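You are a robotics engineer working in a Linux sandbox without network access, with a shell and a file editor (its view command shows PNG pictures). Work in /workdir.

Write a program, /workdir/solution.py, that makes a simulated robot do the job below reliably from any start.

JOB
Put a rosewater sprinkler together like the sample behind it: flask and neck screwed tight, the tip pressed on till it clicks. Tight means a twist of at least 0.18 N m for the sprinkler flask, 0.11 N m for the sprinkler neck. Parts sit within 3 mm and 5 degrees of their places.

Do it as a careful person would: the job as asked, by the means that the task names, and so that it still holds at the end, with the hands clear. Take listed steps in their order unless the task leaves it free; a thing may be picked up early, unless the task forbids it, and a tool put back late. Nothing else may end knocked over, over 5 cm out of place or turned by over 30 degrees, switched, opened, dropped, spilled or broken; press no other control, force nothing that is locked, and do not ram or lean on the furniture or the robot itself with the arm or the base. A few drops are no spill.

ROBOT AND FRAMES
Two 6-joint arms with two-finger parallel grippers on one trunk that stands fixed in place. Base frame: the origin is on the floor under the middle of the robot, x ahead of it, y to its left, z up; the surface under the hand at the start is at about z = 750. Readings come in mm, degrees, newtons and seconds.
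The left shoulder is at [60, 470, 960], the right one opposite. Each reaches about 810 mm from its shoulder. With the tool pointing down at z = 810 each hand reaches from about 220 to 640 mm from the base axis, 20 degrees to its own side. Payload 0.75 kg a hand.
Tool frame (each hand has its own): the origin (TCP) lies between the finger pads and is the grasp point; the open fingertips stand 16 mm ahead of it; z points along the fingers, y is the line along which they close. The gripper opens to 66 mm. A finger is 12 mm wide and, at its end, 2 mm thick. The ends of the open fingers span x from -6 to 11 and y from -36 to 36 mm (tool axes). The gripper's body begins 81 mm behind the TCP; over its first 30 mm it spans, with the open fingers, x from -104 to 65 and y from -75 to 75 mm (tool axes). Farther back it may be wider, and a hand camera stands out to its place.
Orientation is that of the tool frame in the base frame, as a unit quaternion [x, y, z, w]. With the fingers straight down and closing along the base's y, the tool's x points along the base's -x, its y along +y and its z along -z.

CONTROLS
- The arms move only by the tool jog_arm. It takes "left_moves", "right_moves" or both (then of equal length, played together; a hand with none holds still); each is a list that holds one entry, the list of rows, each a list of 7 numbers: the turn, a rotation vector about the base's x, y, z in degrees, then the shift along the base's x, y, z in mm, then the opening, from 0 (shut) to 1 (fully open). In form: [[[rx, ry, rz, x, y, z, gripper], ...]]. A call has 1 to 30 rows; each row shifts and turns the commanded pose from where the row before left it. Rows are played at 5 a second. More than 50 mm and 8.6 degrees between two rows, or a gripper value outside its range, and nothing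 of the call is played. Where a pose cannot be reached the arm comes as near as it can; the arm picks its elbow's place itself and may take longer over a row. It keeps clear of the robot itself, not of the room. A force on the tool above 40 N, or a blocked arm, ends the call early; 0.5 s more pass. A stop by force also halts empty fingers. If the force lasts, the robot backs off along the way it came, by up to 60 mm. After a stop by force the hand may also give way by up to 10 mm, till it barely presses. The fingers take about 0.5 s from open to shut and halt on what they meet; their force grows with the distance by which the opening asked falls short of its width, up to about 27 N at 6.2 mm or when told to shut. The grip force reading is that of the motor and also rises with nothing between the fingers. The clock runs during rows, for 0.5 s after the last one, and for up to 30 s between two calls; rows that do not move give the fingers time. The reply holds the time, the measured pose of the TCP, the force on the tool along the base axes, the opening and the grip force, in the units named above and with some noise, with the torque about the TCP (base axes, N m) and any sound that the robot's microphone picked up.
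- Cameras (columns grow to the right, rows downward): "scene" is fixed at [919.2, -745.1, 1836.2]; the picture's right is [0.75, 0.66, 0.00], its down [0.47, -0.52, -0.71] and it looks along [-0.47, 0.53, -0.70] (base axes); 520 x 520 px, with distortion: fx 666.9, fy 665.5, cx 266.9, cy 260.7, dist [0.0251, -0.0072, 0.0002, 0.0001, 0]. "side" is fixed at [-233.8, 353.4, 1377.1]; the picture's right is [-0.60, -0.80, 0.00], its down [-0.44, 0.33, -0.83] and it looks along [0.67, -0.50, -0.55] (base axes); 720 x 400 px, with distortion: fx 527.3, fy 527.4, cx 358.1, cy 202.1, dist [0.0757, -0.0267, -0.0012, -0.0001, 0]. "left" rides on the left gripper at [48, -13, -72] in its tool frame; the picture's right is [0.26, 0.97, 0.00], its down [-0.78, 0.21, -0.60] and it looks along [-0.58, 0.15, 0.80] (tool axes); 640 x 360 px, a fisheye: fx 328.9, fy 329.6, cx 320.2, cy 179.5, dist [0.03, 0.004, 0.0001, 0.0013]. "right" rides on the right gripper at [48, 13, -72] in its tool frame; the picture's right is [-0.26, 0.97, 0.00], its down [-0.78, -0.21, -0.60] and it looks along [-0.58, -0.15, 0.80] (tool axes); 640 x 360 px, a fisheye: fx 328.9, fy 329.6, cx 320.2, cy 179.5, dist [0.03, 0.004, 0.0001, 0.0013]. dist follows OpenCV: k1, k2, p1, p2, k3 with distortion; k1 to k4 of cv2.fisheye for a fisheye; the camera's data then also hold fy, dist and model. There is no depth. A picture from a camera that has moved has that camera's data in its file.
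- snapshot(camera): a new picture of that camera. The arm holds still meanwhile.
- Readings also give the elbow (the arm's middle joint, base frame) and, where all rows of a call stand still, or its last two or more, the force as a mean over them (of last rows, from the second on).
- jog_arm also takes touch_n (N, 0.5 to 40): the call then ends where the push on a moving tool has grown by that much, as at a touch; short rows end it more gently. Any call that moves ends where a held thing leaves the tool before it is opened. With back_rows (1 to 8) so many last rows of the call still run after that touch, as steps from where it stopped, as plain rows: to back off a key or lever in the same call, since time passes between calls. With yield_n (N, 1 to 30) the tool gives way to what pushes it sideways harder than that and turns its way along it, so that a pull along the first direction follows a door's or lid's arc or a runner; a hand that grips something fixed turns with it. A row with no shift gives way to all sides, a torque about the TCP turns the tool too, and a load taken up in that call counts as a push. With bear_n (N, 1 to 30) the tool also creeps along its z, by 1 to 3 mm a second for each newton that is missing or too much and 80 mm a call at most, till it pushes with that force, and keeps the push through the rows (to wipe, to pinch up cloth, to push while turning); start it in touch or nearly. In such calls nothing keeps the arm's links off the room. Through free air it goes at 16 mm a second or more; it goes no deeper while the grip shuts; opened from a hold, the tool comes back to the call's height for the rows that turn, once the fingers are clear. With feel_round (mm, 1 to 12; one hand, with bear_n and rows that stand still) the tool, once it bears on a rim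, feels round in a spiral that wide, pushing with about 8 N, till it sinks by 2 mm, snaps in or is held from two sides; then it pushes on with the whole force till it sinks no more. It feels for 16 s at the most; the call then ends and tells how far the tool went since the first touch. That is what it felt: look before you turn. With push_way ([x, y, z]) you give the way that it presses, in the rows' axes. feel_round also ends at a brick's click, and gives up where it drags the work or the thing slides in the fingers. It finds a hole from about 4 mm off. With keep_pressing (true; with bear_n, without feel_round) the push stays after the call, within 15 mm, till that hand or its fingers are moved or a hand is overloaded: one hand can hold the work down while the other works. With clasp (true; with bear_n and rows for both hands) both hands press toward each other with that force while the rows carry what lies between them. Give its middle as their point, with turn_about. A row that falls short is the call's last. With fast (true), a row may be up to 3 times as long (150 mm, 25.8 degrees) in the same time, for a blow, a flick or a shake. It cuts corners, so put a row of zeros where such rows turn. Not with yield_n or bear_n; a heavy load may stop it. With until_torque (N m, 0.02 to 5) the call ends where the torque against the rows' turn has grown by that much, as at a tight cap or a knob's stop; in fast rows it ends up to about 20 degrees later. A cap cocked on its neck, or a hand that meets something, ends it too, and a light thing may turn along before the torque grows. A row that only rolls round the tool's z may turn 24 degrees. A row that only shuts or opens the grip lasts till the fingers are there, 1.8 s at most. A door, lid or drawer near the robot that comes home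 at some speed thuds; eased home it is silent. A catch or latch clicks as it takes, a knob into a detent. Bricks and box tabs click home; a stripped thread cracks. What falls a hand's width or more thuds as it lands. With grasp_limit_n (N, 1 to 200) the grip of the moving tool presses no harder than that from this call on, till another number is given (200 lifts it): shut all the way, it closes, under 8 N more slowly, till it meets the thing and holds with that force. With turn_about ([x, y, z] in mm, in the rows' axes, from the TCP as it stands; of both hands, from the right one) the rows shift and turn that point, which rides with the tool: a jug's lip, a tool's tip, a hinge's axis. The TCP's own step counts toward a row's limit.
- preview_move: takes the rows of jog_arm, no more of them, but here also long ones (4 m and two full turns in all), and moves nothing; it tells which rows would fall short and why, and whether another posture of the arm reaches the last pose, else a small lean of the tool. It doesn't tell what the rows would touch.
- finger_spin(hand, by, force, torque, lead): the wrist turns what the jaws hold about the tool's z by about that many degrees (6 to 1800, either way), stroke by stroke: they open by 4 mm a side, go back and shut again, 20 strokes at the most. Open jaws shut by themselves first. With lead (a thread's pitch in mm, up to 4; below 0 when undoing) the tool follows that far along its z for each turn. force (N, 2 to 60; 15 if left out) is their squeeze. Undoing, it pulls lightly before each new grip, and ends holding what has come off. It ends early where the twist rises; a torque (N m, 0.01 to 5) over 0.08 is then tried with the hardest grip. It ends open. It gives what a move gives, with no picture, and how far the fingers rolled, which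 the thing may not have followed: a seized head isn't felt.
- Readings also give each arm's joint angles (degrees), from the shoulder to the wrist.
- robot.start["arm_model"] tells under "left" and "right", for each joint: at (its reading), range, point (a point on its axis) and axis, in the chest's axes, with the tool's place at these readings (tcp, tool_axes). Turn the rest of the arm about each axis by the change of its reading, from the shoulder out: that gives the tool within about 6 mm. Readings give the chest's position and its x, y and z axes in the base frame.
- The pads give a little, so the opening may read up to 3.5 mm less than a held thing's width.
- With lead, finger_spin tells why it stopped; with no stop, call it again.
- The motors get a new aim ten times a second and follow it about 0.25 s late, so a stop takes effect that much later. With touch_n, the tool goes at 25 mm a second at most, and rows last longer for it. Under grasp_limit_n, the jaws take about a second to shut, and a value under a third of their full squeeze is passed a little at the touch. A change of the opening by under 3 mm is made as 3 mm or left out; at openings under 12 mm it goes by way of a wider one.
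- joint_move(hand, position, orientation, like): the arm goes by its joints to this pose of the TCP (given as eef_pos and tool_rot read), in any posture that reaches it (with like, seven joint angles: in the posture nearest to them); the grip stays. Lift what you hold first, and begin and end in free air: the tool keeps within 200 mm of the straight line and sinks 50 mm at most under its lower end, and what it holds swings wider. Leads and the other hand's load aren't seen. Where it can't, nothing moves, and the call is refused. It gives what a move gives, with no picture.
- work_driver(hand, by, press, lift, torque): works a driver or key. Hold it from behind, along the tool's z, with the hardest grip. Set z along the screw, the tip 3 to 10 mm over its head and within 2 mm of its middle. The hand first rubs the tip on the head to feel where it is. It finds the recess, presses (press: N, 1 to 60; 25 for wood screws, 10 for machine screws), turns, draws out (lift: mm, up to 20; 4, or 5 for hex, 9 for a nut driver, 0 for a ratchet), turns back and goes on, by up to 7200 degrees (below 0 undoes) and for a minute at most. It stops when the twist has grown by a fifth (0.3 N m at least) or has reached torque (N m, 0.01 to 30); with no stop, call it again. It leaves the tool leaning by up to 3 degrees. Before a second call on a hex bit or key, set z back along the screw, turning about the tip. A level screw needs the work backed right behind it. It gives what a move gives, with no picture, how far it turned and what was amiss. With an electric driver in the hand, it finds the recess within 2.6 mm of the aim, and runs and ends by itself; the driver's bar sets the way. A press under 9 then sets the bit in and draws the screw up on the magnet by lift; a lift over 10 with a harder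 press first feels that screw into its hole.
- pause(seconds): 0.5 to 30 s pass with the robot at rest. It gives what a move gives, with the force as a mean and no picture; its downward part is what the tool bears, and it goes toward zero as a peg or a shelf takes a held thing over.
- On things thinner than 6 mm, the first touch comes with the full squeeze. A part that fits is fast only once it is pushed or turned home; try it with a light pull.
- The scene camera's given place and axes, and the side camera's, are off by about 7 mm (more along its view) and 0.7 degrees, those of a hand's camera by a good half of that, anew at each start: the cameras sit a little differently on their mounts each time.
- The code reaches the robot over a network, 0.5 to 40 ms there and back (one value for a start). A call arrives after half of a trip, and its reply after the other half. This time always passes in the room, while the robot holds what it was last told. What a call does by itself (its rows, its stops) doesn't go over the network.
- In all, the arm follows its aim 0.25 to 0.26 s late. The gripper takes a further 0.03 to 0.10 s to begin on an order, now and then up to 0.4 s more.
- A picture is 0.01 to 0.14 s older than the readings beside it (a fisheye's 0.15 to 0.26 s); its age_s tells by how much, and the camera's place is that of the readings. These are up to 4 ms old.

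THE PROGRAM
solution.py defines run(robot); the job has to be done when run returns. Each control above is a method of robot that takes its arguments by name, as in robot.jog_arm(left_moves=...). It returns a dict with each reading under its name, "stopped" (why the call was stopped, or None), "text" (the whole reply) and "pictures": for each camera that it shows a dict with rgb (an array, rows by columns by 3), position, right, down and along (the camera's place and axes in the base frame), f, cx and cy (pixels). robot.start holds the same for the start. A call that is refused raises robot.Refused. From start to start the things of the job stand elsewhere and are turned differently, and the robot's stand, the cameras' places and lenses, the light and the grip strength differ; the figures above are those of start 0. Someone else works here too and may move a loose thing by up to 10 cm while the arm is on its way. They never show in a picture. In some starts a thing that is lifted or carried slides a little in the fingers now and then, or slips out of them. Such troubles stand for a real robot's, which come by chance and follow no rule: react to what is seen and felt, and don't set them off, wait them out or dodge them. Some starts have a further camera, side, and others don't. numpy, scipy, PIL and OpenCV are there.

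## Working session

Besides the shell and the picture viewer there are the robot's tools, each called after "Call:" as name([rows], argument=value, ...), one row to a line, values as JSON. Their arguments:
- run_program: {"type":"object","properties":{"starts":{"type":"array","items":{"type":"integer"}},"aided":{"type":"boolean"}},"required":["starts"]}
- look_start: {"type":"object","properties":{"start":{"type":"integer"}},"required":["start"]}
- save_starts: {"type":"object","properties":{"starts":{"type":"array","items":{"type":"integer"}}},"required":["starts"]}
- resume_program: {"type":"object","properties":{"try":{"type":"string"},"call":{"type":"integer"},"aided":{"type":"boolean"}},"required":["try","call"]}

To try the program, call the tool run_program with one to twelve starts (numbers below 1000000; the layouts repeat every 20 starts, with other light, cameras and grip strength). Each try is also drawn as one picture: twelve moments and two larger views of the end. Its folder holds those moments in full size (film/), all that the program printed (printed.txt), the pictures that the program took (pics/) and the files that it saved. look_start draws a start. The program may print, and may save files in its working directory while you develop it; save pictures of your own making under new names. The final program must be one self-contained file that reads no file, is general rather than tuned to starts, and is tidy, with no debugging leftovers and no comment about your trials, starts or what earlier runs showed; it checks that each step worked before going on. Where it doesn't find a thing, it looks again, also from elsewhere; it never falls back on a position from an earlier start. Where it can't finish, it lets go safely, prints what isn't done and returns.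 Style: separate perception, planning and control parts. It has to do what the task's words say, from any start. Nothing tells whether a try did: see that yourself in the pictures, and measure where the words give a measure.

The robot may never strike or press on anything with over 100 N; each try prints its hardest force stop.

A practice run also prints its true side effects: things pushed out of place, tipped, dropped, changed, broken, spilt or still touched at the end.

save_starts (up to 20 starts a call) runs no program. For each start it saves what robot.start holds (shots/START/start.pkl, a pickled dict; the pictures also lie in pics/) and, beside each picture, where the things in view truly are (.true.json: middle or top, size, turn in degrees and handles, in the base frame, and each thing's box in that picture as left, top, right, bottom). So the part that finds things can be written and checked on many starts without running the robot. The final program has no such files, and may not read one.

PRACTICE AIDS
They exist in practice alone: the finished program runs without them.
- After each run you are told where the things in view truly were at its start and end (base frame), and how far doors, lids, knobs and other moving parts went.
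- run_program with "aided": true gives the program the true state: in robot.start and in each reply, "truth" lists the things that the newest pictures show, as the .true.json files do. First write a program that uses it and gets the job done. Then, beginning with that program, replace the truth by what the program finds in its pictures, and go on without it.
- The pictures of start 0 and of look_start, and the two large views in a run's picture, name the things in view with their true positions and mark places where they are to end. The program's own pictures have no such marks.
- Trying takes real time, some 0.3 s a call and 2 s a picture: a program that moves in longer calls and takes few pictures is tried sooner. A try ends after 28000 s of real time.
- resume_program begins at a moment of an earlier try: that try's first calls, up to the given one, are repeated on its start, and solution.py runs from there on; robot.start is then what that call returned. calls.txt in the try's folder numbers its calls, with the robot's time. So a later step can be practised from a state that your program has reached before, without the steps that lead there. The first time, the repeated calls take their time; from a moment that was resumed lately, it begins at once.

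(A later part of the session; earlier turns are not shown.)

```bash
cd /workdir && sed -n 334,397p src/a_geometry.py; sed -n 1,82p src/b_belief.py
```

```text
                normal = unit(np.cross(span, corners[a] - eye))
                normal *= np.sign(normal @ (corners[a] - corners.mean(0)))
                edges.add(corners[a] + along[:, None] * span, unit(span), normal, LIMB, RUBBER)
        return edges.arrays()

    def hides(self, eye, points):
        rays, hidden = unit(points - eye), np.zeros(len(points), bool)
        for side in (1, -1):
            corners = (self.CORNERS + [0, self.gap / 2, 0]) * [1, side, 1]
            behind = np.maximum(points[:, 1] * side, eye[1] * side) > self.gap / 2
            for a, b, _, _ in self.LINES:
                normal = unit(np.cross(corners[b] - corners[a], corners[a] - eye))
                behind &= rays @ normal * np.sign(normal @ (corners[a] - corners.mean(0))) < 0.012
            hidden |= behind
        return hidden


SHAPES = {
    "foot": Lathe(BRASS, [(35.5, 0), (36.6, 1.8), (36.6, 5), (35.4, 7.9), (25.6, 12.7), (15.9, 18.1), (11, 24.1),
                          (9.5, 28.6), (8.9, 34.8), (12.1, 41.6), (12.1, 42.2), (3.8, 42.2), (3.8, 65.1), (3.1, 67)]),
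    "bead": Lathe(COPPER, [(9.6, 0), (15, 5.6), (15.1, 6.9), (14.4, 9.6), (9.5, 14.1)], bore=4.7),
    "flask": Lathe(BRASS, [(10.8, 0), (10.8, 4.5), (17.7, 9.2), (25.1, 17.5), (27.1, 22), (29.1, 35.1), (27.7, 44.4),
                           (24.9, 52.5), (16.2, 62.8), (11.7, 67.3), (12.9, 72.5), (4.6, 72.5), (4.6, 90), (4.1, 92)]),
    "collar": Lathe(ENAMEL, [(11.1, 0), (19.1, 3.3), (20.3, 5.7), (20.1, 7.9), (11.4, 11)], bore=5.7),
    "neck": Lathe(BRASS, [(11.2, 0), (12.1, 5.9), (10.8, 14.1), (7.8, 21.6), (7.4, 40.1), (5.9, 82.5), (8, 87),
                          (8, 90), (4, 90), (4, 97.6), (3.1, 99.1)]),
    "tip": Lathe(BRASS, [(8.1, 0), (8.1, 4.2), (13, 11.2), (14.1, 16.7), (12.9, 22.6), (7.9, 26.8), (3.3, 28)]),
    "small board": Board(170.0, {"collar": (-45, 20), "flask": (45, 12)}),
    "long board": Board(180.0, {"neck": (-60, 12), "bead": (0, 20), "tip": (60, 12)}),
}
BOARDS = ("small board", "long board")

# A grip is a height over a part's bottom, the part's width there, and where between the fingers (tool axes) that height is to lie.
# A part has room to slide where it lies deep in the fingers; the tip lies less deep, as pressing drives it inward.
Grip = namedtuple("Grip", "height width seat", defaults=((0.0, 0.0, 9.5),))
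# For a screwed part: the grip to turn it, the twist to reach (N m), and the push (N) that keeps the foot from turning along.
Thread = namedtuple("Thread", "grip twist push")
# What a part goes onto, the height of its bottom over that of its base when merely put on and when home, the grip to carry it.
Part = namedtuple("Part", "base loose home carry thread", defaults=(None,))
PARTS = {
    "foot": Part(None, 0.0, 0.0, Grip(39.0, 24.2)),
    "bead": Part("foot", 42.2, 42.2, Grip(6.5, 30.2, (2.0, 0.0, 8.7))),
    "flask": Part("foot", 59.9, 56.3, Grip(35.0, 58.2, (0.0, 0.0, 3.5)), Thread(Grip(35.0, 58.2), 0.18, 7.0)),
    "collar": Part("flask", 72.5, 72.5, Grip(6.5, 40.6, (2.0, 0.0, 8.3))),
    "neck": Part("flask", 87.6, 83.5, Grip(33.0, 15.5), Thread(Grip(11.0, 24.2), 0.11, 2.0)),
    "tip": Part("neck", 96.0, 90.0, Grip(16.7, 28.2, (2.0, 0.0, 10.0))),
}


def whole_sprinkler():
    """The shape of all parts put together."""
    bottoms, profile = {None: 0.0}, []
    for name, part in PARTS.items():
        bottoms[name] = bottoms[part.base] + part.home
        own = SHAPES[name].profile + [0, bottoms[name]]
        profile = [point for point in profile if point[1] <= own[0, 1] + 0.01 and point[0] > 5] + list(own)
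    return Lathe(BRASS, profile)


SHAPES["sample"] = whole_sprinkler()


class Setback(Exception):
    """A step did not work out; it may be tried again after a new look at things."""


# ======================================================================== perception: pictures

class Picture:
    """A picture with its colours sorted into materials, and with the robot's own parts masked."""

    def __init__(self, camera, data, joints, gaps):
        self.camera, self.joints, self.gaps, self.fits = camera, joints, gaps, {}
        self.lens = Lens(data)
        self.given = given_pose(data)
        rgb = data["rgb"].astype(np.float32)
        lab = cv2.cvtColor(cv2.GaussianBlur(rgb / 255, (0, 0), 0.7), cv2.COLOR_RGB2Lab)
        self.materials = self._materials(rgb)
        self.colour = np.dstack([lab * np.float32([0.6, 1, 1]), 20 * ramp(self.materials[ENAMEL], 0.35, 1)])
        self.masked = self._robot_mask(rgb)

    @staticmethod
    def _materials(rgb):
        smooth = np.log(cv2.GaussianBlur(rgb, (0, 0), 0.8) + 12)
        red, yellow = smooth[..., 0] - smooth[..., 1], smooth[..., 1] - smooth[..., 2]
        light = rgb.mean(2)
        grey = (light > 60) & (rgb.max(2) < 245) & (np.abs(red - 0.03) < 0.1) & (np.abs(yellow - 0.1) < 0.11)
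        if grey.sum() < 100:
            grey = np.ones_like(grey)
        red, yellow, level = red - np.median(red[grey]), yellow - np.median(yellow[grey]), np.median(light[grey])
        glare = ramp(smooth[..., :2].mean(2), np.log(min(1.45 * level, 225) + 12), np.log(min(1.8 * level, 250) + 13))
        lit = ramp(light, 25, 45)
        felt = ramp(-red, 0.12, 0.3)
        wood = ramp(red, 0.04, 0.13) * ramp(yellow, 0.03, 0.1) * lit
        brass = np.maximum(ramp(yellow, 0.06, 0.18) * ramp(red, -0.35, -0.15) * ramp(red, 0.22, 0.12) * lit, glare)
        copper = np.maximum(ramp(red, 0.12, 0.3), 0.7 * glare)
        enamel = cv2.morphologyEx(ramp(-red, 0.38, 0.68), cv2.MORPH_CLOSE, cv2.getStructuringElement(cv2.MORPH_ELLIPSE, (7, 7)))
        rubber = ramp(light, 0.7 * level, 0.4 * level) * (1 - felt)
        return np.float32([felt, wood, brass, copper, np.maximum(enamel, 0.35 * felt), rubber])

    @staticmethod
    def _robot_mask(rgb):
        smooth = cv2.GaussianBlur(rgb, (0, 0), 1.5)
        light = smooth.mean(2)
        dark = (light < 0.42 * np.percentile(light, 75)) & (smooth[..., 1] - smooth[..., 0] < 9)
        dark = cv2.morphologyEx(dark.astype(np.uint8), cv2.MORPH_OPEN, np.ones((5, 5)))
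        _, labels, stats, _ = cv2.connectedComponentsWithStats(dark)
        large = stats[:, cv2.CC_STAT_AREA] > 1500
        large[0] = False
        return cv2.dilate(large[labels].astype(np.uint8), np.ones((9, 9))) > 0

    def without(self, camera, bodies):
        """The same picture with some solids of revolution, given as shapes and poses, masked as well."""
        twin, mask = copy(self), np.zeros(self.masked.shape, np.uint8)
        for shape, frame in bodies:
            rings = inward(camera, outward(frame, shape.rings))
            for pair in zip(rings, rings[1:]):
                if np.min(pair, axis=(0, 1))[2] > 5:
                    cv2.fillConvexPoly(mask, cv2.convexHull(np.int32(self.lens.project(np.vstack(pair)).round())), 1)
        twin.masked = self.masked | (cv2.dilate(mask, np.ones((5, 5))) > 0)
        return twin

    def unmasked(self):
        twin = copy(self)
        twin.masked = np.zeros_like(self.masked)
        return twin

    @staticmethod
    def sample(image, pixels):
        pixels = pixels.astype(np.float32)
        return cv2.remap(image, pixels[..., 0], pixels[..., 1], cv2.INTER_LINEAR, borderMode=cv2.BORDER_REPLICATE)

    def material_at(self, camera, points, material):
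        """How much the picture shows of a material at some points, and whether it shows those points at all."""
        local = inward(camera, points)
        pixels = self.lens.project(local)
        shown = (local[..., 2] > 5) & self.lens.covers(pixels)
        columns, rows = np.moveaxis(np.round(pixels).astype(int) * shown[..., None], -1, 0)
        shown &= ~self.masked[rows, columns]
        return self.materials[material, rows, columns] * shown, shown

    def contrast(self, camera, inner, outer, material):
        """How much more of a material shows at the inner points than at the outer ones, and which pairs show."""
        (inside, shown), (outside, also_shown) = (self.material_at(camera, points, material) for points in (inner, outer))
        return (inside - outside) * (shown & also_shown), shown & also_shown
```

```bash
cd /workdir && cat src/c_eyes.py
```

```text
# ======================================================================== perception: finding things

def resting(shape, axis):
    """The pose in which a part with its axis this way rests on level ground, its heart over the origin."""
    rotation = rotation_onto(UP, axis)
    heart = rotation @ shape.heart.mean(0)
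    return pose([-heart[0], -heart[1], -(shape.rings @ rotation[2]).min()], rotation)


def directions(tilts, step):
    """Directions at these angles from the vertical, about so many degrees apart."""
    return [turn(UP * heading) @ turn([0, tilt, 0]) @ UP for tilt in tilts
            for heading in np.linspace(0, 360, int(360 * np.sin(tilt * DEG) / step) + 1, endpoint=False)]


def probes(shape, frame, eye, pixel_angle, slack=0.0):
    """Pairs of points just inside and just outside a shape's outline, or by some slack more."""
    local_eye = inward(frame, eye)
    pixel = pixel_angle * np.linalg.norm(local_eye)
    points, tangents, normals, kind, material, _ = shape.edges(local_eye, 5 * pixel + slack)
    keep = (kind == LIMB) & (material == shape.material) & ~shape.hides(local_eye, points, -0.25)
    across = unit(np.cross(tangents, points - local_eye))
    across *= np.sign((across * normals).sum(1, keepdims=True))
    depths = (3.0 * pixel, 8.0) if isinstance(shape, Board) else (2.0 * pixel + slack,)
    return [outward(frame, np.vstack([(points + side * depth * across)[keep] for depth in depths])) for side in (-1, 1)]


def filling(views, shape, stance, spots):
    """How much of a shape's material some views (picture, camera's pose) show at each spot, and how well each view shows it."""
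    hearts = spots[:, None] + outward(stance, shape.heart)
    filled, shown = np.array([picture.material_at(camera, hearts, shape.material) for picture, camera in views]).mean(3).swapaxes(0, 1)
    return filled.sum(0) / np.maximum(shown.sum(0), 1), shown


def candidates(views, shape, stances, spots, count, slack=0.0):
    """The few poses, each a stance at a spot, at which an outline stands out best in some views."""
    filled, shown = filling(views, shape, stances[0], spots)
    spots, shown, found = spots[filled > 0.4], shown[:, filled > 0.4], []
    tiles = spots[:, :2] // 60
    for tile in np.unique(tiles, axis=0):
        inside = (tiles == tile).all(1)
        near, middle = spots[inside], spots[inside].mean(0)
        clearest = [views[index] for index in np.argsort(-shown[:, inside].mean(1))[:4]]
        for stance in stances:
            contrast = np.zeros(len(near))
            for picture, camera in clearest:
                pair = probes(shape, shifted(stance, middle), camera[:3, 3], 1 / picture.lens.focal[0], slack)
                inner, outer = ((near - middle)[:, None] + points for points in pair)
                contrast += picture.contrast(camera, inner, outer, shape.material)[0].mean(1) / len(clearest)
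            found.append((contrast.max(), shifted(stance, near[contrast.argmax()])))
    chosen = []
    for contrast, frame in sorted(found, key=lambda entry: -entry[0]):
        if contrast > 0.15 and len(chosen) < count and all(np.abs(difference(frame, other)).max() > 25 for other in chosen):
            chosen.append(frame)
    return chosen


def spots_between(low, high, step=3.0):
    xs, ys = np.meshgrid(np.arange(low[0], high[0], step), np.arange(low[1], high[1], step))
    return np.c_[xs.ravel(), ys.ravel(), np.full(xs.size, TABLE_Z)]


# How well a thing fits a picture at a pose, and the pins that lead a fit there.
Sighting = namedtuple("Sighting", "score frame pins")


class Eyes:
    """Keeps the belief up to date with the robot's readings and pictures."""
    ON_PEG = (0.3, 0.3, 0.01, 0.5, 0.5, 0.2)
    ON_GROUND = (1.0, 1.0, 0.01, 2.0, 2.0, 0.3)
    SLID = (4.0, 4.0, 0.01, 0.8, 0.8, 1.0)
    ASTRAY = (8.0, 8.0, 0.01, 3.0, 3.0, 3.0)
    WORK_AREA = ((200, -480), (800, 480))
    FARTHEST_MOVE = 125.0
    MISFIT, GOOD_FIT, FEWEST_POINTS = 0.08, 0.16, 25
    PROMINENT = 0.33

    def __init__(self, robot):
        self.robot, self.belief = robot, Belief(robot.start)
        self.missing, self.moved = {*BOARDS, "foot", "sample"}, set()
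        self.first_survey = None
        self.note(robot.start)

    def note(self, reply):
        self.reading = reply
        self.belief.follow({hand: chain.refine(chain.from_reading(reply[hand + "_joint angles"]), read_pose(reply, hand))
                            for hand, chain in self.belief.chains.items()})

    def picture(self, camera):
        belief = self.belief
        data = self.robot.snapshot(camera=camera)["pictures"][camera]
        joints = dict(belief.joints)
        if camera in HANDS:
            joints[camera] = belief.chains[camera].refine(joints[camera], given_pose(data) @ inverse(belief.mounts[camera]))
            belief.follow(joints)
        return Picture(camera, data, joints, {hand: self.reading[hand + "_finger_gap"] for hand in HANDS})

    def look(self, camera):
        """Takes a picture and fits all things to it. Those that are missing or not in their places are sought."""
        belief, picture = self.belief, self.picture(camera)
        if belief.held(camera):
            self.follow_hold(picture, belief.held(camera))
        trial = belief.copy()
        picture.fits = trial.observe(picture, list(belief.bodies))
        self.missing -= {name for name in picture.fits if self.shows(picture, name)}
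        wanted = [name for name in (*BOARDS, "foot", "sample") if name in self.missing or self._doubtful(picture, name)]
        found = {name: self.seek(picture, name) for name in wanted}
        self.missing -= {name for name in wanted if found[name]}
        if wanted:
            gone = [part for name in wanted if not found[name] and self.misses(picture, name) for part in belief.stack(name)]
            picture.fits.update(belief.observe(picture, [name for name in belief.bodies if name not in gone], sum(found.values(), [])))
        else:
            belief.mean, belief.covariance = trial.mean, trial.covariance
        return picture

    def shows(self, picture, name):
        """Whether a picture clearly shows a thing in its place."""
        fit, count = picture.fits.get(name, (0.0, 0))
        return count >= self.FEWEST_POINTS and fit > self.GOOD_FIT

    def misses(self, picture, name):
        """Whether a picture should have shown a thing and did not. The collar's glints blur it from afar."""
        fit, count = picture.fits.get(name, (0.0, 0))
        return count >= self.FEWEST_POINTS * (2 if name == "collar" else 1) and fit < self.MISFIT

    def gone(self, name, pictures):
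        """Whether a thing is clearly missing in one of some pictures and shows in none."""
        return any(self.misses(picture, name) for picture in pictures) and self.unconfirmed(name, pictures)

    def unconfirmed(self, name, pictures):
        """Whether the place of a thing is in view in some pictures and none of them clearly shows it."""
        in_view = any(picture.fits.get(name, (0.0, 0))[1] >= self.FEWEST_POINTS for picture in pictures)
        return in_view and not any(self.shows(picture, name) for picture in pictures)

    def _doubtful(self, picture, name):
        body = self.belief.bodies.get(name)
        return body is not None and body.parent is None and any(self.misses(picture, part) for part in self.belief.stack(name))

    def refit(self, pictures):
        """Uses pictures once more, now that everything in them is roughly known."""
        belief, joints = self.belief, dict(self.belief.joints)
        belief.forget_certainty()
        for picture in pictures:
            belief.follow(picture.joints)
            belief.observe(picture, list(belief.bodies))
        belief.follow(joints)

    def table_edge(self, inside):
        """How near to the robot the table reaches: the first line across it, seen from a place known to be on it."""
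        picture = self.picture("scene")
        fits = self.belief.observe(picture, list(self.belief.bodies))
        if max(fits[name][0] for name in BOARDS) < self.GOOD_FIT:
            return inside
        xs = np.arange(inside, inside - 200, -2.0)
        points = np.array([[[x, y, TABLE_Z] for y in range(-380, 381, 10)] for x in xs])
        colours = picture.sample(picture.colour, picture.lens.project(inward(self.belief.camera_frame(picture)[0], points)))
        change = np.linalg.norm(np.median(colours[6:] - colours[:-6], axis=1), axis=1)
        return xs[np.argmax(change > 2.2) + 3]

    # ---------------------------------------------------------------- parts in the fingers

    def follow_hold(self, picture, part):
        """Searches a hand's picture for a part that may have slid or turned in its fingers, and moves it where it fits far better."""
        belief, shape, hand = self.belief, SHAPES[part], picture.camera
        tool, hold, bare = belief.pose(hand), belief.relative(part, hand), picture.unmasked()
        camera, down = inverse(tool) @ belief.camera_frame(picture)[0], unit(-tool[2, :3] * [1, 0, 1])
        pivot = outward(hold, PARTS[part].carry.height * UP)

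        def likelihood(shifts, place):
            aside = np.linalg.norm(shifts - np.maximum(shifts @ down, 0)[..., None] * down, axis=-1)
            return 1 / (1 + (aside / 7) ** 2) / (1 + (angle_between(place[:3, 2], hold[:3, 2]) / 40) ** 2)

        def refined(start):
            fit, place = self._held_fit(picture, part, start)
            return fit * likelihood(outward(place, PARTS[part].carry.height * UP) - pivot, place), place

        shifts = np.array(list(product(range(-9, 10), [0], range(-3, 15))), float)
        angles, rough = np.arange(-3, 4) * np.clip(330 / shape.height, 4, 10), []
        for sideways, forward in product([0] if part == "neck" else angles, angles):
            place = pose(pivot, turn([sideways, forward, 0])) @ shifted(hold, -pivot)
            pair = probes(shape, place, camera[:3, 3], 1 / picture.lens.focal[0], 0.2)
            scores = bare.contrast(camera, *(points + shifts[:, None] for points in pair), shape.material)[0].mean(1)
            scores *= likelihood(shifts, place)
            rough.append((scores.max(), shifted(place, shifts[scores.argmax()])))
        score, place = max((refined(start) for _, start in sorted(rough, key=lambda entry: -entry[0])[:10]), key=lambda entry: entry[0])
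        present = refined(hold)[0]
        if score > max(1.4 * present, present + 0.05):
            belief.put(part, hand, place, self.SLID)

    def _held_fit(self, picture, part, start):
        """Fits a held part to its hand's picture. Returns how well its edges fit, a ring's hole too, and the hold that it comes to."""
        trial = self.belief.copy()
        trial.put(part, picture.camera, start, self.SLID)
        trial.observe(picture, [part])
        outline = trial.outline(picture, [part])
        misses, quality = picture.match(outline, np.full(len(outline["kind"]), Belief.SPREADS[-1]))
        kinds = [(outline["name"] == part) & (outline["kind"] == kind) for kind in ((LIMB, CREASE) if SHAPES[part].bore else (LIMB,))]
        fit = sum((quality * (np.abs(misses) < 1.2))[mine].sum() / max(mine.sum(), 1) for mine in kinds)
        return fit, trial.relative(part, picture.camera)

    # ---------------------------------------------------------------- things that stand on the table

    def _stand(self, belief, name, frame):
        """Starts a thing anew, roughly at a pose on the table; a new board comes with its parts."""
        new = name not in belief.bodies
        belief.put(name, None, frame, (0.02, 0.02, 10.0 if name in BOARDS else 0.01, 40.0, 40.0, 0.1))
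        if new and name in BOARDS:
            for part, (along, height) in SHAPES[name].pegs.items():
                belief.put(part, name, pose([along, 0, height]), self.ON_PEG)

    def _sighting(self, picture, name, frame):
        """Fits a thing and all on it, starting from a pose; the part that stands out least gives the score."""
        trial = self.belief.copy()
        self._stand(trial, name, frame)
        fit, count = trial.observe(picture, trial.stack(name))[name]
        camera = trial.camera_frame(picture)[0]
        score = min(self._prominence(picture, trial, part) for part in trial.stack(name) if part != "collar")
        if fit < self.GOOD_FIT or count < self.FEWEST_POINTS or not self._plausible(picture, trial, name):
            score = 0.0
        pins = [(name, point, picture.lens.project(inward(camera, outward(trial.pose(name), point))))
                for point in ([[60, 0, 10], [-60, 0, 10]] if name in BOARDS else [[0, 0, 10]])]
        return Sighting(score, frame, pins)

    @staticmethod
    def _prominence(picture, belief, name):
        """How clearly a body's material ends at its outline, from 0 to 1; 0 where too little of it is in view."""
        camera, shape = belief.camera_frame(picture)[0], SHAPES[name]
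        inner, outer = probes(shape, belief.pose(name), camera[:3, 3], 1 / picture.lens.focal[0])
        contrast, shown = picture.contrast(camera, inner, outer, shape.material)
        return contrast.sum() / max(shown.sum(), 0.75 * len(shown))

    def _plausible(self, picture, belief, name):
        """A foot stands on the bare table, and the sample's is the one that has a bead on it from the start."""
        if name not in ("foot", "sample"):
            return True
        camera, frame = belief.camera_frame(picture)[0], belief.pose(name)
        outer = probes(SHAPES["foot"], frame, camera[:3, 3], 1 / picture.lens.focal[0])[1]
        if picture.material_at(camera, outer[None], FELT)[0].mean() > 0.1 and name not in self.belief.bodies:
            return False
        return "bead" in belief.stack(name) or self._bears_bead(picture, belief, name) == (name == "sample")

    @staticmethod
    def _bears_bead(picture, belief, name):
        """Whether a foot has a bead on it, as the sample's has; None where the picture does not tell."""
        ring = outward(shifted(belief.pose(name), PARTS["bead"].home * UP), SHAPES["bead"].heart * [1.5, 1.5, 1])
        camera = belief.camera_frame(picture)[0]
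        copper, shown = picture.material_at(camera, ring[None], COPPER)
        brass = picture.material_at(camera, ring[None], BRASS)[0]
        return bool((copper > brass + 0.1).mean() > 0.2) if shown.all() else None

    def seek(self, picture, name):
        """Searches a picture for a thing on the table and starts it anew where it is found. Returns its pins."""
        belief, known = self.belief, name in self.belief.bodies
        place = belief.position(name) if known else None
        spots = spots_between(*((place - self.FARTHEST_MOVE, place + self.FARTHEST_MOVE) if known else self.WORK_AREA))
        stances = [pose(rotation=turn(UP * angle)) for angle in range(0, 360, 10 if name in BOARDS else 360)]
        frames = candidates([(picture, belief.camera_frame(picture)[0])], SHAPES[name], stances, spots, 4)
        best = max((self._sighting(picture, name, frame) for frame in frames), key=lambda sighting: sighting.score, default=None)
        if best is None or best.score < self.PROMINENT:
            return []
        if known:
            shift = np.linalg.norm(best.frame[:3, 3] - place)
            doubt = np.sqrt(np.trace(belief.doubt(name, picture.camera, place)))
            if doubt > 5 and shift < 3 * doubt:
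                return best.pins
            if shift > 5:
                self.moved.add(name)
        self._stand(belief, name, best.frame)
        return best.pins

    # ---------------------------------------------------------------- parts that have gone astray

    @staticmethod
    def _unexplained(belief, pictures):
        """Views, as pictures with their cameras' poses, in which all the known parts are masked."""
        trial, views = belief.copy(), []
        for picture in pictures:
            trial.follow(picture.joints)
            trial.observe(picture, list(trial.bodies))
            camera = trial.camera_frame(picture)[0]
            views.append((picture.without(camera, [(SHAPES[name], trial.pose(name)) for name in trial.bodies if name not in BOARDS]), camera))
        return views

    def glimpse(self, part, pictures):
        """Rough poses, the likeliest first, at which a lost part may stand or lie: on the ground, or on the work."""
        belief, shape = self.belief, SHAPES[part]
        spots = spots_between(*self.WORK_AREA)
        spots[:, 2] = belief.ground(spots)
        base = PARTS[part].base
        if base in belief.stack("foot"):
            heights = np.arange(PARTS[part].loose, SHAPES[base].height + 3, 3.0)
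            spots = np.vstack([spots, outward(belief.pose(base), heights[:, None] * UP)])
        stances = [resting(shape, axis) for axis in directions((0, 90), 1200 / max(shape.height, 30))]
        if self.first_survey:
            spots = spots[filling(self._unexplained(*self.first_survey), shape, stances[0], spots)[0] < 0.25]
        return candidates(self._unexplained(belief, pictures), shape, stances, spots, 3, slack=2.0)

    def pin_down(self, part, rough, pictures):
        """Fits a lost part, near a rough pose but turned in any way, to some near pictures. Returns whether it is there."""
        belief, shape = self.belief, SHAPES[part]
        skin, step = outward(rough, shape.skin), max(2.5, shape.radius / 6)
        spots = np.array(list(product(*(np.arange(low - 12, high + 12, step) for low, high in zip(skin.min(0), skin.max(0))))))
        apart = 14 if part == "neck" else 22.5
        stances = [pose(-rotation @ shape.heart.mean(0), rotation)
                   for axis in directions(np.arange(0, 91 if shape.bore else 170, apart), apart) for rotation in [rotation_onto(UP, axis)]]
        trials = [self._trial(part, frame, pictures) for frame in candidates(self._unexplained(belief, pictures), shape, stances, spots, 6, slack=1.0)]
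        score, frame = max(trials, key=lambda trial: trial[0], default=(0.0, None))
        if score > self.PROMINENT * self.GOOD_FIT:
            self._lodge(part, frame)
        return part in belief.bodies

    def _lodge(self, part, frame):
        """Starts a found part anew: on its base, its peg or the ground where it stands on one of them, else just as it was seen."""
        belief, base = self.belief, PARTS[part].base
        board = next(name for name in BOARDS if part in SHAPES[name].pegs)
        along, height = SHAPES[board].pegs[part]
        rests = [(board, [along, 0, height], self.ON_PEG), (None, [*frame[:2, 3], belief.ground(frame[:3, 3])], self.ON_GROUND)]
        if base in belief.stack("foot"):
            rests.append((base, PARTS[part].loose * UP, self.ON_PEG))
        for parent, point, sigma in rests:
            if angle_between(frame[:3, 2], UP) < 10 and np.linalg.norm(outward(belief.pose(parent), point) - frame[:3, 3]) < 4:
                belief.put(part, parent, pose(point), sigma)
                return
        belief.put(part, None, frame, (3.0, 3.0, 0.01, 1.5, 1.5, 1.5))

    def _trial(self, part, frame, pictures):
        """Fits a part to pictures, starting from a pose. Returns how well it fits, and the pose that it comes to."""
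        for _ in range(2):
            trial, scores = self.belief.copy(), []
            trial.put(part, None, frame, self.ASTRAY)
            for picture in pictures:
                trial.follow(picture.joints)
                scores.append(trial.observe(picture, list(trial.bodies))[part][0] * self._prominence(picture, trial, part))
            frame = trial.pose(part)
        return np.mean(scores), frame
```

```bash
cd /workdir && cat src/d_planning.py
```

```text
# ======================================================================== planning

def tool_axes(heading, tilt=0.0, roll=0.0):
    """The tool pointing down, then leaning so that it points toward the heading, then rolled about its own z."""
    return turn(UP * heading) @ turn([0, -tilt, 0]) @ np.diag([-1.0, 1.0, -1.0]) @ turn(UP * roll)


def grasp_pose(grip, frame, axes):
    """The tool's pose, with these axes, for a grip on a part that has this frame."""
    return pose(outward(frame, grip.height * UP) - axes @ grip.seat, axes)


def holding_pose(hold, bottom, axes):
    """The tool's pose, with about these axes, in which a part held so stands upright with its bottom at a point."""
    axes = rotation_onto(axes @ hold[:3, 2], UP) @ axes
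    return pose(bottom - axes @ hold[:3, 3], axes)


def backed_off(tool, distance):
    """A pose moved as nearly upward as it can be without its fingers moving across their gap."""
    return shifted(tool, distance * unit(UP - tool[2, 1] * tool[:3, 1]))


def approach_gap(grip):
    return min(OPENING, grip.width + 24)


class Gripper:
    """Boxes (low corner, high corner) around a gripper, in its tool's axes."""
    BODY = np.array([[[30, -35, -111], [70, 35, -62]], [[-104, -75, -140], [65, 75, -81]],
                     [[-55, -55, -240], [55, 55, -140]]], float)
    FINGER = np.array([[[-7, 0, 0], [12, 9, 17]], [[-14, 0, -20], [16, 18, 0]],
                       [[-23, 0, -45], [22, 32, -20]], [[-32, 0, -81], [30, 42, -45]]], float)

    @classmethod
    def fingers(cls, gap):
        one = cls.FINGER + [0, gap / 2, 0]
        return np.concatenate([one, np.sort(one * [1, -1, 1], axis=1)])

    @staticmethod
    def around(shape, hold):
        heights = np.linspace(0, shape.height, 4)
        rings = [outward(hold, [[x * r, y * r, z] for x, y in ((1, 0), (0, 1), (-1, 0), (0, -1)) for z in (a, b)])
                 for a, b in zip(heights, heights[1:]) for r in [max(map(shape.radius_at, np.linspace(a, b, 5)))]]
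        return np.array([[ring.min(0), ring.max(0)] for ring in rings])

    @staticmethod
    def distance(boxes, tool, points):
        """From the nearest point to the nearest box; below zero by how deep it lies inside."""
        if not len(points):
            return np.inf
        beyond = np.abs(inward(tool, points)[:, None] - boxes.mean(1)) - (boxes[:, 1] - boxes[:, 0]) / 2
        return float((np.linalg.norm(np.maximum(beyond, 0), axis=2) + np.minimum(beyond.max(2), 0)).min())

    @staticmethod
    def lowest(boxes, tool):
        return float(tool[2, 3] + np.minimum(boxes[:, 0] * tool[2, :3], boxes[:, 1] * tool[2, :3]).sum(1).min())


Gripper.SKIN = np.vstack([low + np.array(list(product(np.linspace(0, 1, count), repeat=3))) * (high - low)
                          for boxes, count in ((Gripper.BODY, 5), (Gripper.fingers(OPENING), 3)) for low, high in boxes])


class Room:
    """What a hand has to keep clear of: the known things, and whatever may stand around the work area."""
    FENCE_DISTANCE, FENCE_HEIGHT = 68.0, 215.0
    FENCE_WAYS = np.array([turn(UP * angle)[:2, 0] for angle in range(-100, 101, 10)]).T
    SAFE = 1.0

    def __init__(self, belief, area, hands):
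        self.points = {name: outward(belief.pose(name), body.shape.skin)
                       for name, body in belief.bodies.items() if belief.carrier(name) in (None, *hands)}
        self.points.update({hand: outward(belief.pose(hand), Gripper.SKIN) for hand in hands})
        self.fence = (area @ self.FENCE_WAYS).max(0) + self.FENCE_DISTANCE if len(area) else np.inf

    def clearance(self, tool, gap, load=None, touching=()):
        """The fingers and their load may come close to the things that they are to touch; the rest may not."""
        front = Gripper.fingers(gap) if load is None else np.concatenate([Gripper.fingers(gap), load])
        others = [points for name, points in self.points.items() if name not in touching]
        return min((outward(tool, Gripper.SKIN)[:, ::2] - [TRUNK_FRONT, TRUNK_TOP]).max(1).min(),
                   Gripper.distance(Gripper.BODY, tool, np.vstack(list(self.points.values()))),
                   Gripper.distance(front, tool, np.vstack(others)),
                   Gripper.lowest(Gripper.BODY, tool) - TABLE_Z - Board.felt_z,
                   np.inf if touching else Gripper.lowest(front, tool) - TABLE_Z - Board.felt_z)

    def risk(self, tool):
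        """Zero for a gripper well within the fence around the work area or well over it; grows as it goes beyond."""
        points = outward(tool, Gripper.SKIN)
        beyond = np.minimum((points[:, :2] @ self.FENCE_WAYS - self.fence).max(1), TABLE_Z + self.FENCE_HEIGHT - points[:, 2])
        return max(0.0, beyond.max() + 15) / 12


class Planner:
    """Chooses places, grips, views and ways. Poses are true ones; postures are joint angles as they will read."""
    UPRIGHT_REACH = 548.0
    EASY_ELBOW = 58.0
    TILTS = (0, 12, 20, -20, 28, -28, 36, -36, 44, -44, 52, -52, 62, -62, 75, -75, 90, -90)
    LEAST_CLEARANCE = 6.0
    OVERVIEWS = ((400, 150, 0, 30), (420, 0, 10, 30), (380, 290, 0, 15), (540, 120, 20, 20), (300, 60, 0, 30))
    CLOSE_VIEWS = ((320, 15, 35), (290, 0, -35), (260, 25, 0))

    def __init__(self, belief):
        self.belief = belief
        self.area, self.table_edge = np.zeros((0, 2)), np.inf

    def mark_area(self):
        """The table is sure to be there between the places where the boards and the foot have stood."""
        belief = self.belief
        rim = [belief.position("foot")[:2] + SHAPES["foot"].radius * turn(UP * a)[:2, 0] for a in range(0, 360, 30)]
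        corners = [outward(belief.pose(name), np.c_[SHAPES[name].corners, np.zeros(4)])[:, :2] for name in BOARDS]
        self.area = cv2.convexHull(np.vstack([self.area, rim, *corners]).astype(np.float32))[:, 0]

    def room(self, *hands):
        """The room as it stands, with these hands in it."""
        return Room(self.belief, self.area, hands)

    def heading(self, hand, point):
        return bearing(point - self.belief.chains[hand].shoulder)

    def reach(self, hand, point):
        return np.linalg.norm((point - self.belief.chains[hand].shoulder)[..., :2], axis=-1)

    # ---------------------------------------------------------------- postures

    def _guess(self, hand, goal):
        """A rough posture for a pose: the arm turned toward the wrist, and the wrist turned as the pose has it."""
        chain = self.belief.chains[hand]
        joints = np.array([self.heading(hand, goal[:3, 3] - 200 * goal[:3, 2]), 25, 75, 0, 0, 0.0])
        straight = chain.forward(joints)[:3, :3]
        first, bend, last = Rotation.from_matrix(straight.T @ goal[:3, :3]).as_euler("ZYZ", degrees=True)
        return joints + [0, 0, 0, -first, bend, -last]

    def posture(self, hand, goal, seed=None, spare=1.0):
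        """The posture for a pose, or None where the arm would be stretched, at a limit or near a singular place."""
        chain = self.belief.chains[hand]
        joints = chain.solve(goal, self._guess(hand, goal) if seed is None else seed)
        if joints is None:
            return None
        joints = joints - self.belief.joint_error(hand, joints - self.belief.joint_error(hand, joints))
        low = np.maximum(chain.limits[:, 0] + 3, [-175, -175, 24 + 14 * spare, -165, 8 + 12 * spare, -175])
        high = np.minimum(chain.limits[:, 1] - 3, [175, 175, 175, 165, 175, 175])
        return joints if (joints > low).all() and (joints < high).all() else None

    def pose_at(self, hand, joints):
        return self.belief.chains[hand].forward(joints + self.belief.joint_error(hand, joints))

    def line(self, hand, joints, goal, step):
        """Postures along the straight way from a posture to a pose, or None."""
        start = self.pose_at(hand, joints)
        change = difference(goal, start)
        count = int(max(np.linalg.norm(change[3:]) / step, np.linalg.norm(change[:3]) / 5)) + 1
        path = [joints]
        for share in np.arange(1, count + 1) / count:
            between = pose(start[:3, 3] + share * change[3:], turn(share * change[:3]) @ start[:3, :3])
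            path.append(self.posture(hand, between, path[-1], spare=0.0))
            if path[-1] is None:
                return None
        return path[1:]

    def above(self, hand, tool, height):
        """The pose at a height straight over another, leaning outward as far as it takes to reach there."""
        across = turn(UP * self.heading(hand, tool[:3, 3]))[:, 1]
        for lean in range(0, 41, 5):
            top = pose([*tool[:2, 3], height], turn(-lean * across) @ tool[:3, :3])
            if self.posture(hand, top, spare=0.7) is not None:
                break
        return top

    def _raised(self, hand, joints, height):
        tool = self.pose_at(hand, joints)
        return [] if tool[2, 3] > height - 5 else self.line(hand, joints, self.above(hand, tool, height), 22)

    def route(self, hand, goal, gap, load=None):
        """Postures that lead up, across (in a swing, or else straight) and down to a pose, no higher than it takes to stay clear."""
        start, end, room = self.belief.joints[hand], self.posture(hand, goal, spare=0.5), self.room(OTHER[hand])
        if end is None:
            return None
        heights = [self.pose_at(hand, joints)[2, 3] for joints in (start, end)]
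        for swing, height in product((True, False), np.arange(min(heights), 1140, 20)):
            up, down = self._raised(hand, start, height), self._raised(hand, end, height)
            if up is None or down is None:
                continue
            first, last = ([start, *up][-1], [end, *down][-1])
            count = int(np.abs((last - first) * [1, 1, 1, 0.7, 0.7, 0.4]).sum() / 4) + 3
            across = np.linspace(first, last, count)[1:] if swing else self.line(hand, first, self.pose_at(hand, last), 25)
            if across is None:
                continue
            tools = [self.pose_at(hand, joints) for joints in (first, *across)]
            risks = np.array([room.risk(tool) for tool in tools])
            valley = np.maximum(np.minimum.accumulate(risks), np.minimum.accumulate(risks[::-1])[::-1])
            if (risks <= np.maximum(valley + 0.1, room.SAFE)).all() and min(room.clearance(tool, gap, load) for tool in tools) > 14:
                return [*up, *across, *[end, *down][-2::-1]]
        return None

    # ---------------------------------------------------------------- grips

    def _strain(self, hand, tool, rise, room, gap, touching):
        """The cost of working at a pose and of coming straight down to it from so much higher; None if it can't be."""
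        joints = self.posture(hand, tool)
        if joints is None or self.posture(hand, backed_off(tool, rise), joints) is None:
            return None
        clearance = min(room.clearance(backed_off(tool, share * rise), gap, None, touching) for share in (0, 0.5, 1))
        if clearance < self.LEAST_CLEARANCE:
            return None
        return (max(0.0, 18 - clearance) / 5 + room.risk(tool) + max(0.0, self.EASY_ELBOW - joints[2]) / 12
                + abs(joints[3]) / 60 + abs(joints[5]) / 120 + 3 * abs(tool[2, 1]))

    def _best_axes(self, hand, heading, tilt, pose_for, rise, room, gap, touching):
        best = None
        for offset in sorted(range(-160, 181, 20), key=abs):
            if best and best[0] < abs(offset) / 150:
                break
            tool = pose_for(tool_axes(heading + offset, tilt))
            cost = None if tool is None else self._strain(hand, tool, rise, room, gap, touching)
            if cost is not None and (best is None or cost < best[0]):
                best = cost, tool[:3, :3]
        return best

    def grasp(self, grip, part, axes):
        """The tool's pose for a grip on a part, raised till the fingertips just touch level ground, or clear a board's edge."""
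        tool = grasp_pose(grip, self.belief.pose(part), axes)
        tips = outward(tool, list(product((-5, 9), np.outer((-0.5, 0.5), (grip.width, approach_gap(grip) + 6)).ravel(), (16.5,))))
        ground = self.belief.ground(tips)
        margin = 1.0 if np.ptp(ground) else -0.5
        return shifted(tool, max(0.0, (ground + margin - tips[:, 2]).max()) * UP)

    def taking(self, hand, part, tilt, room):
        """Cost and axes of the best way for a hand to take a part with this tilt against the part's axis, or None."""
        frame, grip = self.belief.pose(part), PARTS[part].carry
        lean = rotation_onto(UP, frame[:3, 2])

        def pose_for(axes):
            tool = self.grasp(grip, part, lean @ axes)
            level = abs(tool[2, 1]) < 0.65 and angle_between(tool[:3, 2], -UP) < 46
            return tool if level and tool[2, 3] < grasp_pose(grip, frame, lean @ axes)[2, 3] + 6 else None
        heading = bearing(frame[:3, 2]) if angle_between(frame[:3, 2], UP) > 10 else self.heading(hand, frame[:3, 3])
        touching = (*self.belief.stack(part), self.belief.bodies[part].parent or part)
        return self._best_axes(hand, heading, tilt, pose_for, 30, room, approach_gap(grip), touching)

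    def putting(self, hand, part, hold, bottom, room):
        """Cost and axes of the best way to set a part, held so, down at a point, or None."""
        tilt = np.arctan2(-hold[0, 2], -hold[2, 2]) / DEG
        rise = 25 if part == "foot" else SHAPES[PARTS[part].base].height - PARTS[part].loose + 12
        return self._best_axes(hand, self.heading(hand, bottom), tilt, lambda axes: holding_pose(hold, bottom, axes), rise,
                               room, approach_gap(PARTS[part].carry), (part, *self.belief.stack("foot")))

    def grip(self, part, bottom, hands=HANDS):
        """The cost, hand and axes with which to take a part so that it can be put down at a point, or None."""
        room, best = self.room(), None
        lean = angle_between(self.belief.pose(part)[:3, 2], UP)
        for tilt, hand in product(self.TILTS, hands):
            cost = abs(tilt) / 20 + (0.7 if tilt and PARTS[part].thread else 0.0)
            farthest = max(self.reach(hand, bottom), self.reach(hand, self.belief.position(part)))
            if (best and best[0] < cost) or abs(tilt) < lean - 46 or abs(tilt) > lean + 46 or farthest > 595 + 205 * np.sin(abs(tilt) * DEG):
                continue
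            hold = inverse(grasp_pose(PARTS[part].carry, np.eye(4), tool_axes(0, tilt)))
            taking = self.taking(hand, part, tilt, room)
            putting = taking and self.putting(hand, part, hold, bottom, room)
            if putting and (best is None or cost + putting[0] + taking[0] < best[0]):
                best = cost + putting[0] + taking[0], hand, taking[1]
        return best

    # ---------------------------------------------------------------- places

    def driver(self, point):
        """The hand that can best stand upright over a point to screw there, or None."""
        hand = min(HANDS, key=lambda hand: self.reach(hand, point))
        return hand if self.reach(hand, point) < self.UPRIGHT_REACH + 12 else None

    def _leeway(self, spots):
        """How far a foot at these spots is from the boards."""
        gaps = [np.maximum(np.abs(inward(self.belief.pose(name), spots)[..., :2]) - SHAPES[name].half, 0) for name in BOARDS]
        return np.linalg.norm(gaps, axis=-1).min(0) - SHAPES["foot"].radius

    def _slide_lengths(self, start, spots):
        """The lengths of the foot's straight ways to some spots; endless where a board is in the way."""
        leeway = self._leeway(np.linspace(start, spots, 16))
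        return np.where(leeway.min(0) >= min(8.0, leeway[0, 0] - 0.5), np.linalg.norm(spots - start, axis=1), np.inf)

    def _table_spots(self):
        """The foot's place and a grid of spots, and how far each lies within the known part of the table."""
        low, high = np.minimum(self.area.min(0), [self.table_edge + 10, np.inf]), self.area.max(0)
        table = cv2.convexHull(np.float32([*self.area, low, [low[0], high[1]]]))
        spots = np.vstack([self.belief.position("foot"), spots_between(low, high, 6.0)])
        return spots, np.array([cv2.pointPolygonTest(table, (float(x), float(y)), True) for x, y, _ in spots])

    def spare_place(self, hand, part):
        """The tool's pose for standing a held part on a free spot of the table near by, or None."""
        belief, room, hold = self.belief, self.room(), self.belief.relative(part, hand)
        spots, inside = self._table_spots()
        free = self._leeway(spots) + SHAPES["foot"].radius - approach_gap(PARTS[part].carry) / 2
        cost = np.linalg.norm(spots - belief.position(part), axis=1) / 300 + np.maximum(50 - inside, 0) / 12 + np.maximum(25 - free, 0) / 5
        cost += np.maximum(self.reach(hand, spots) - 500, 0) / 60
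        for name in set(belief.bodies) - {*BOARDS, part}:
            cost += np.maximum((165 if name == "sample" else 120) - np.linalg.norm((spots - belief.position(name))[:, :2], axis=1), 0) / 12
        fits = (inside > 10) & (free > 8)
        for spot in spots[fits][np.argsort(cost[fits])][:200:4]:
            putting = self.putting(hand, part, hold, spot, room)
            if putting:
                return holding_pose(hold, spot, putting[1])
        return None

    def slide(self):
        """The foot's way, as two points, to the best free spot where a hand can screw; None if there is no such spot."""
        belief, start = self.belief, self.belief.position("foot")
        spots, inside = self._table_spots()
        free, reaches = self._leeway(spots), [self.reach(hand, spots) for hand in HANDS]
        near, far = np.min(reaches, axis=0), np.max(reaches, axis=0)
        cost = (np.maximum(near - 515, 0) / 20 + np.maximum(far - 600, 0) / 50 + np.maximum(25 - free, 0) / 10
                + np.maximum(45 - inside, 0) / 12)
        cost[1:] += 1.0
        for name in set(belief.bodies) - {*BOARDS, *belief.stack("foot")}:
            distance = np.linalg.norm((spots - belief.position(name))[:, :2], axis=1)
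            cost += np.where(distance < (165 if name == "sample" else 55), np.inf, np.maximum(125 - distance, 0) / 40)
        fits = (near < self.UPRIGHT_REACH) & (far < 700) & (inside > 20) & (free > 10) & np.isfinite(cost)
        if not fits.any():
            return None
        bends = np.vstack([start, spots[(inside > 0) & (free > 8) & (free < 30)][::7]])
        lengths = self._slide_lengths(start, bends)[:, None] + [self._slide_lengths(bend, spots[fits]) for bend in bends]
        lengths[1:] += 30
        total = cost[fits] + lengths / 300
        bend, site = np.unravel_index(total.argmin(), total.shape)
        return [bends[bend], spots[fits][site]] if np.isfinite(total.min()) else None

    # ---------------------------------------------------------------- views

    def view(self, hand, point, distance, tilt=0.0, offset=0.0, sight=22.0):
        """The tool's pose from which its camera has a point so many degrees off the way that the fingers point."""
        axes = tool_axes(self.heading(hand, point) + offset, tilt)
        line = axes @ [-np.sin(sight * DEG), 0, np.cos(sight * DEG)]
        return pose(point - distance * line - axes @ self.belief.mounts[hand][:3, 3], axes)

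    def _free(self, hand, views, room):
        """Those of some poses that a hand can get to and that are well clear of everything."""
        return (tool for tool in views if room.risk(tool) <= room.SAFE and room.clearance(tool, OPENING) > 35
                and self.posture(hand, tool) is not None and self.route(hand, tool, OPENING))

    def overviews(self, hand):
        """Poses high over the table from which a hand sees its side of it, the most telling ones first."""
        side = 1 if hand == "left" else -1
        views = [self.view(hand, np.array([x, y * side, TABLE_Z]), 400, tilt, offset * side) for x, y, tilt, offset in self.OVERVIEWS]
        return list(self._free(hand, views, self.room(OTHER[hand])))

    def close_views(self, hand, point, nearer=0):
        """Poses from which a hand sees a point from unlike sides; by so much nearer than usual where there is room."""
        room, views = self.room(OTHER[hand]), []
        for distance, tilt, offset in self.CLOSE_VIEWS:
            tools = (self.view(hand, point, distance + more, tilt, offset) for more in range(-nearer, 101, 25))
            views += islice(self._free(hand, tools, room), 1)
        return views

    def lookout(self, hand, point):
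        """A pose from which a hand watches the other one work at a point, across that one's own view; or None."""
        worker, views = self.belief.pose(OTHER[hand]), []
        for distance, tilt, offset in product((220, 260, 300, 340), (34, 26, 18, 10), range(-45, 46, 15)):
            tool = self.view(hand, point, distance, tilt, offset, sight=36.0)
            alike = abs(unit(tool[:2, 0]) @ unit(worker[:2, 0]))
            hidden = behind_trunk(outward(tool, self.belief.mounts[hand][:3, 3]), self.belief.position("foot") + 10 * UP)
            views.append((distance / 80 - tilt / 16 + abs(offset) / 90 + 2 * alike ** 2 + 0.7 * hidden, tool))
        return next(self._free(hand, (tool for _, tool in sorted(views, key=lambda view: view[0])), self.room(OTHER[hand])), None)
```

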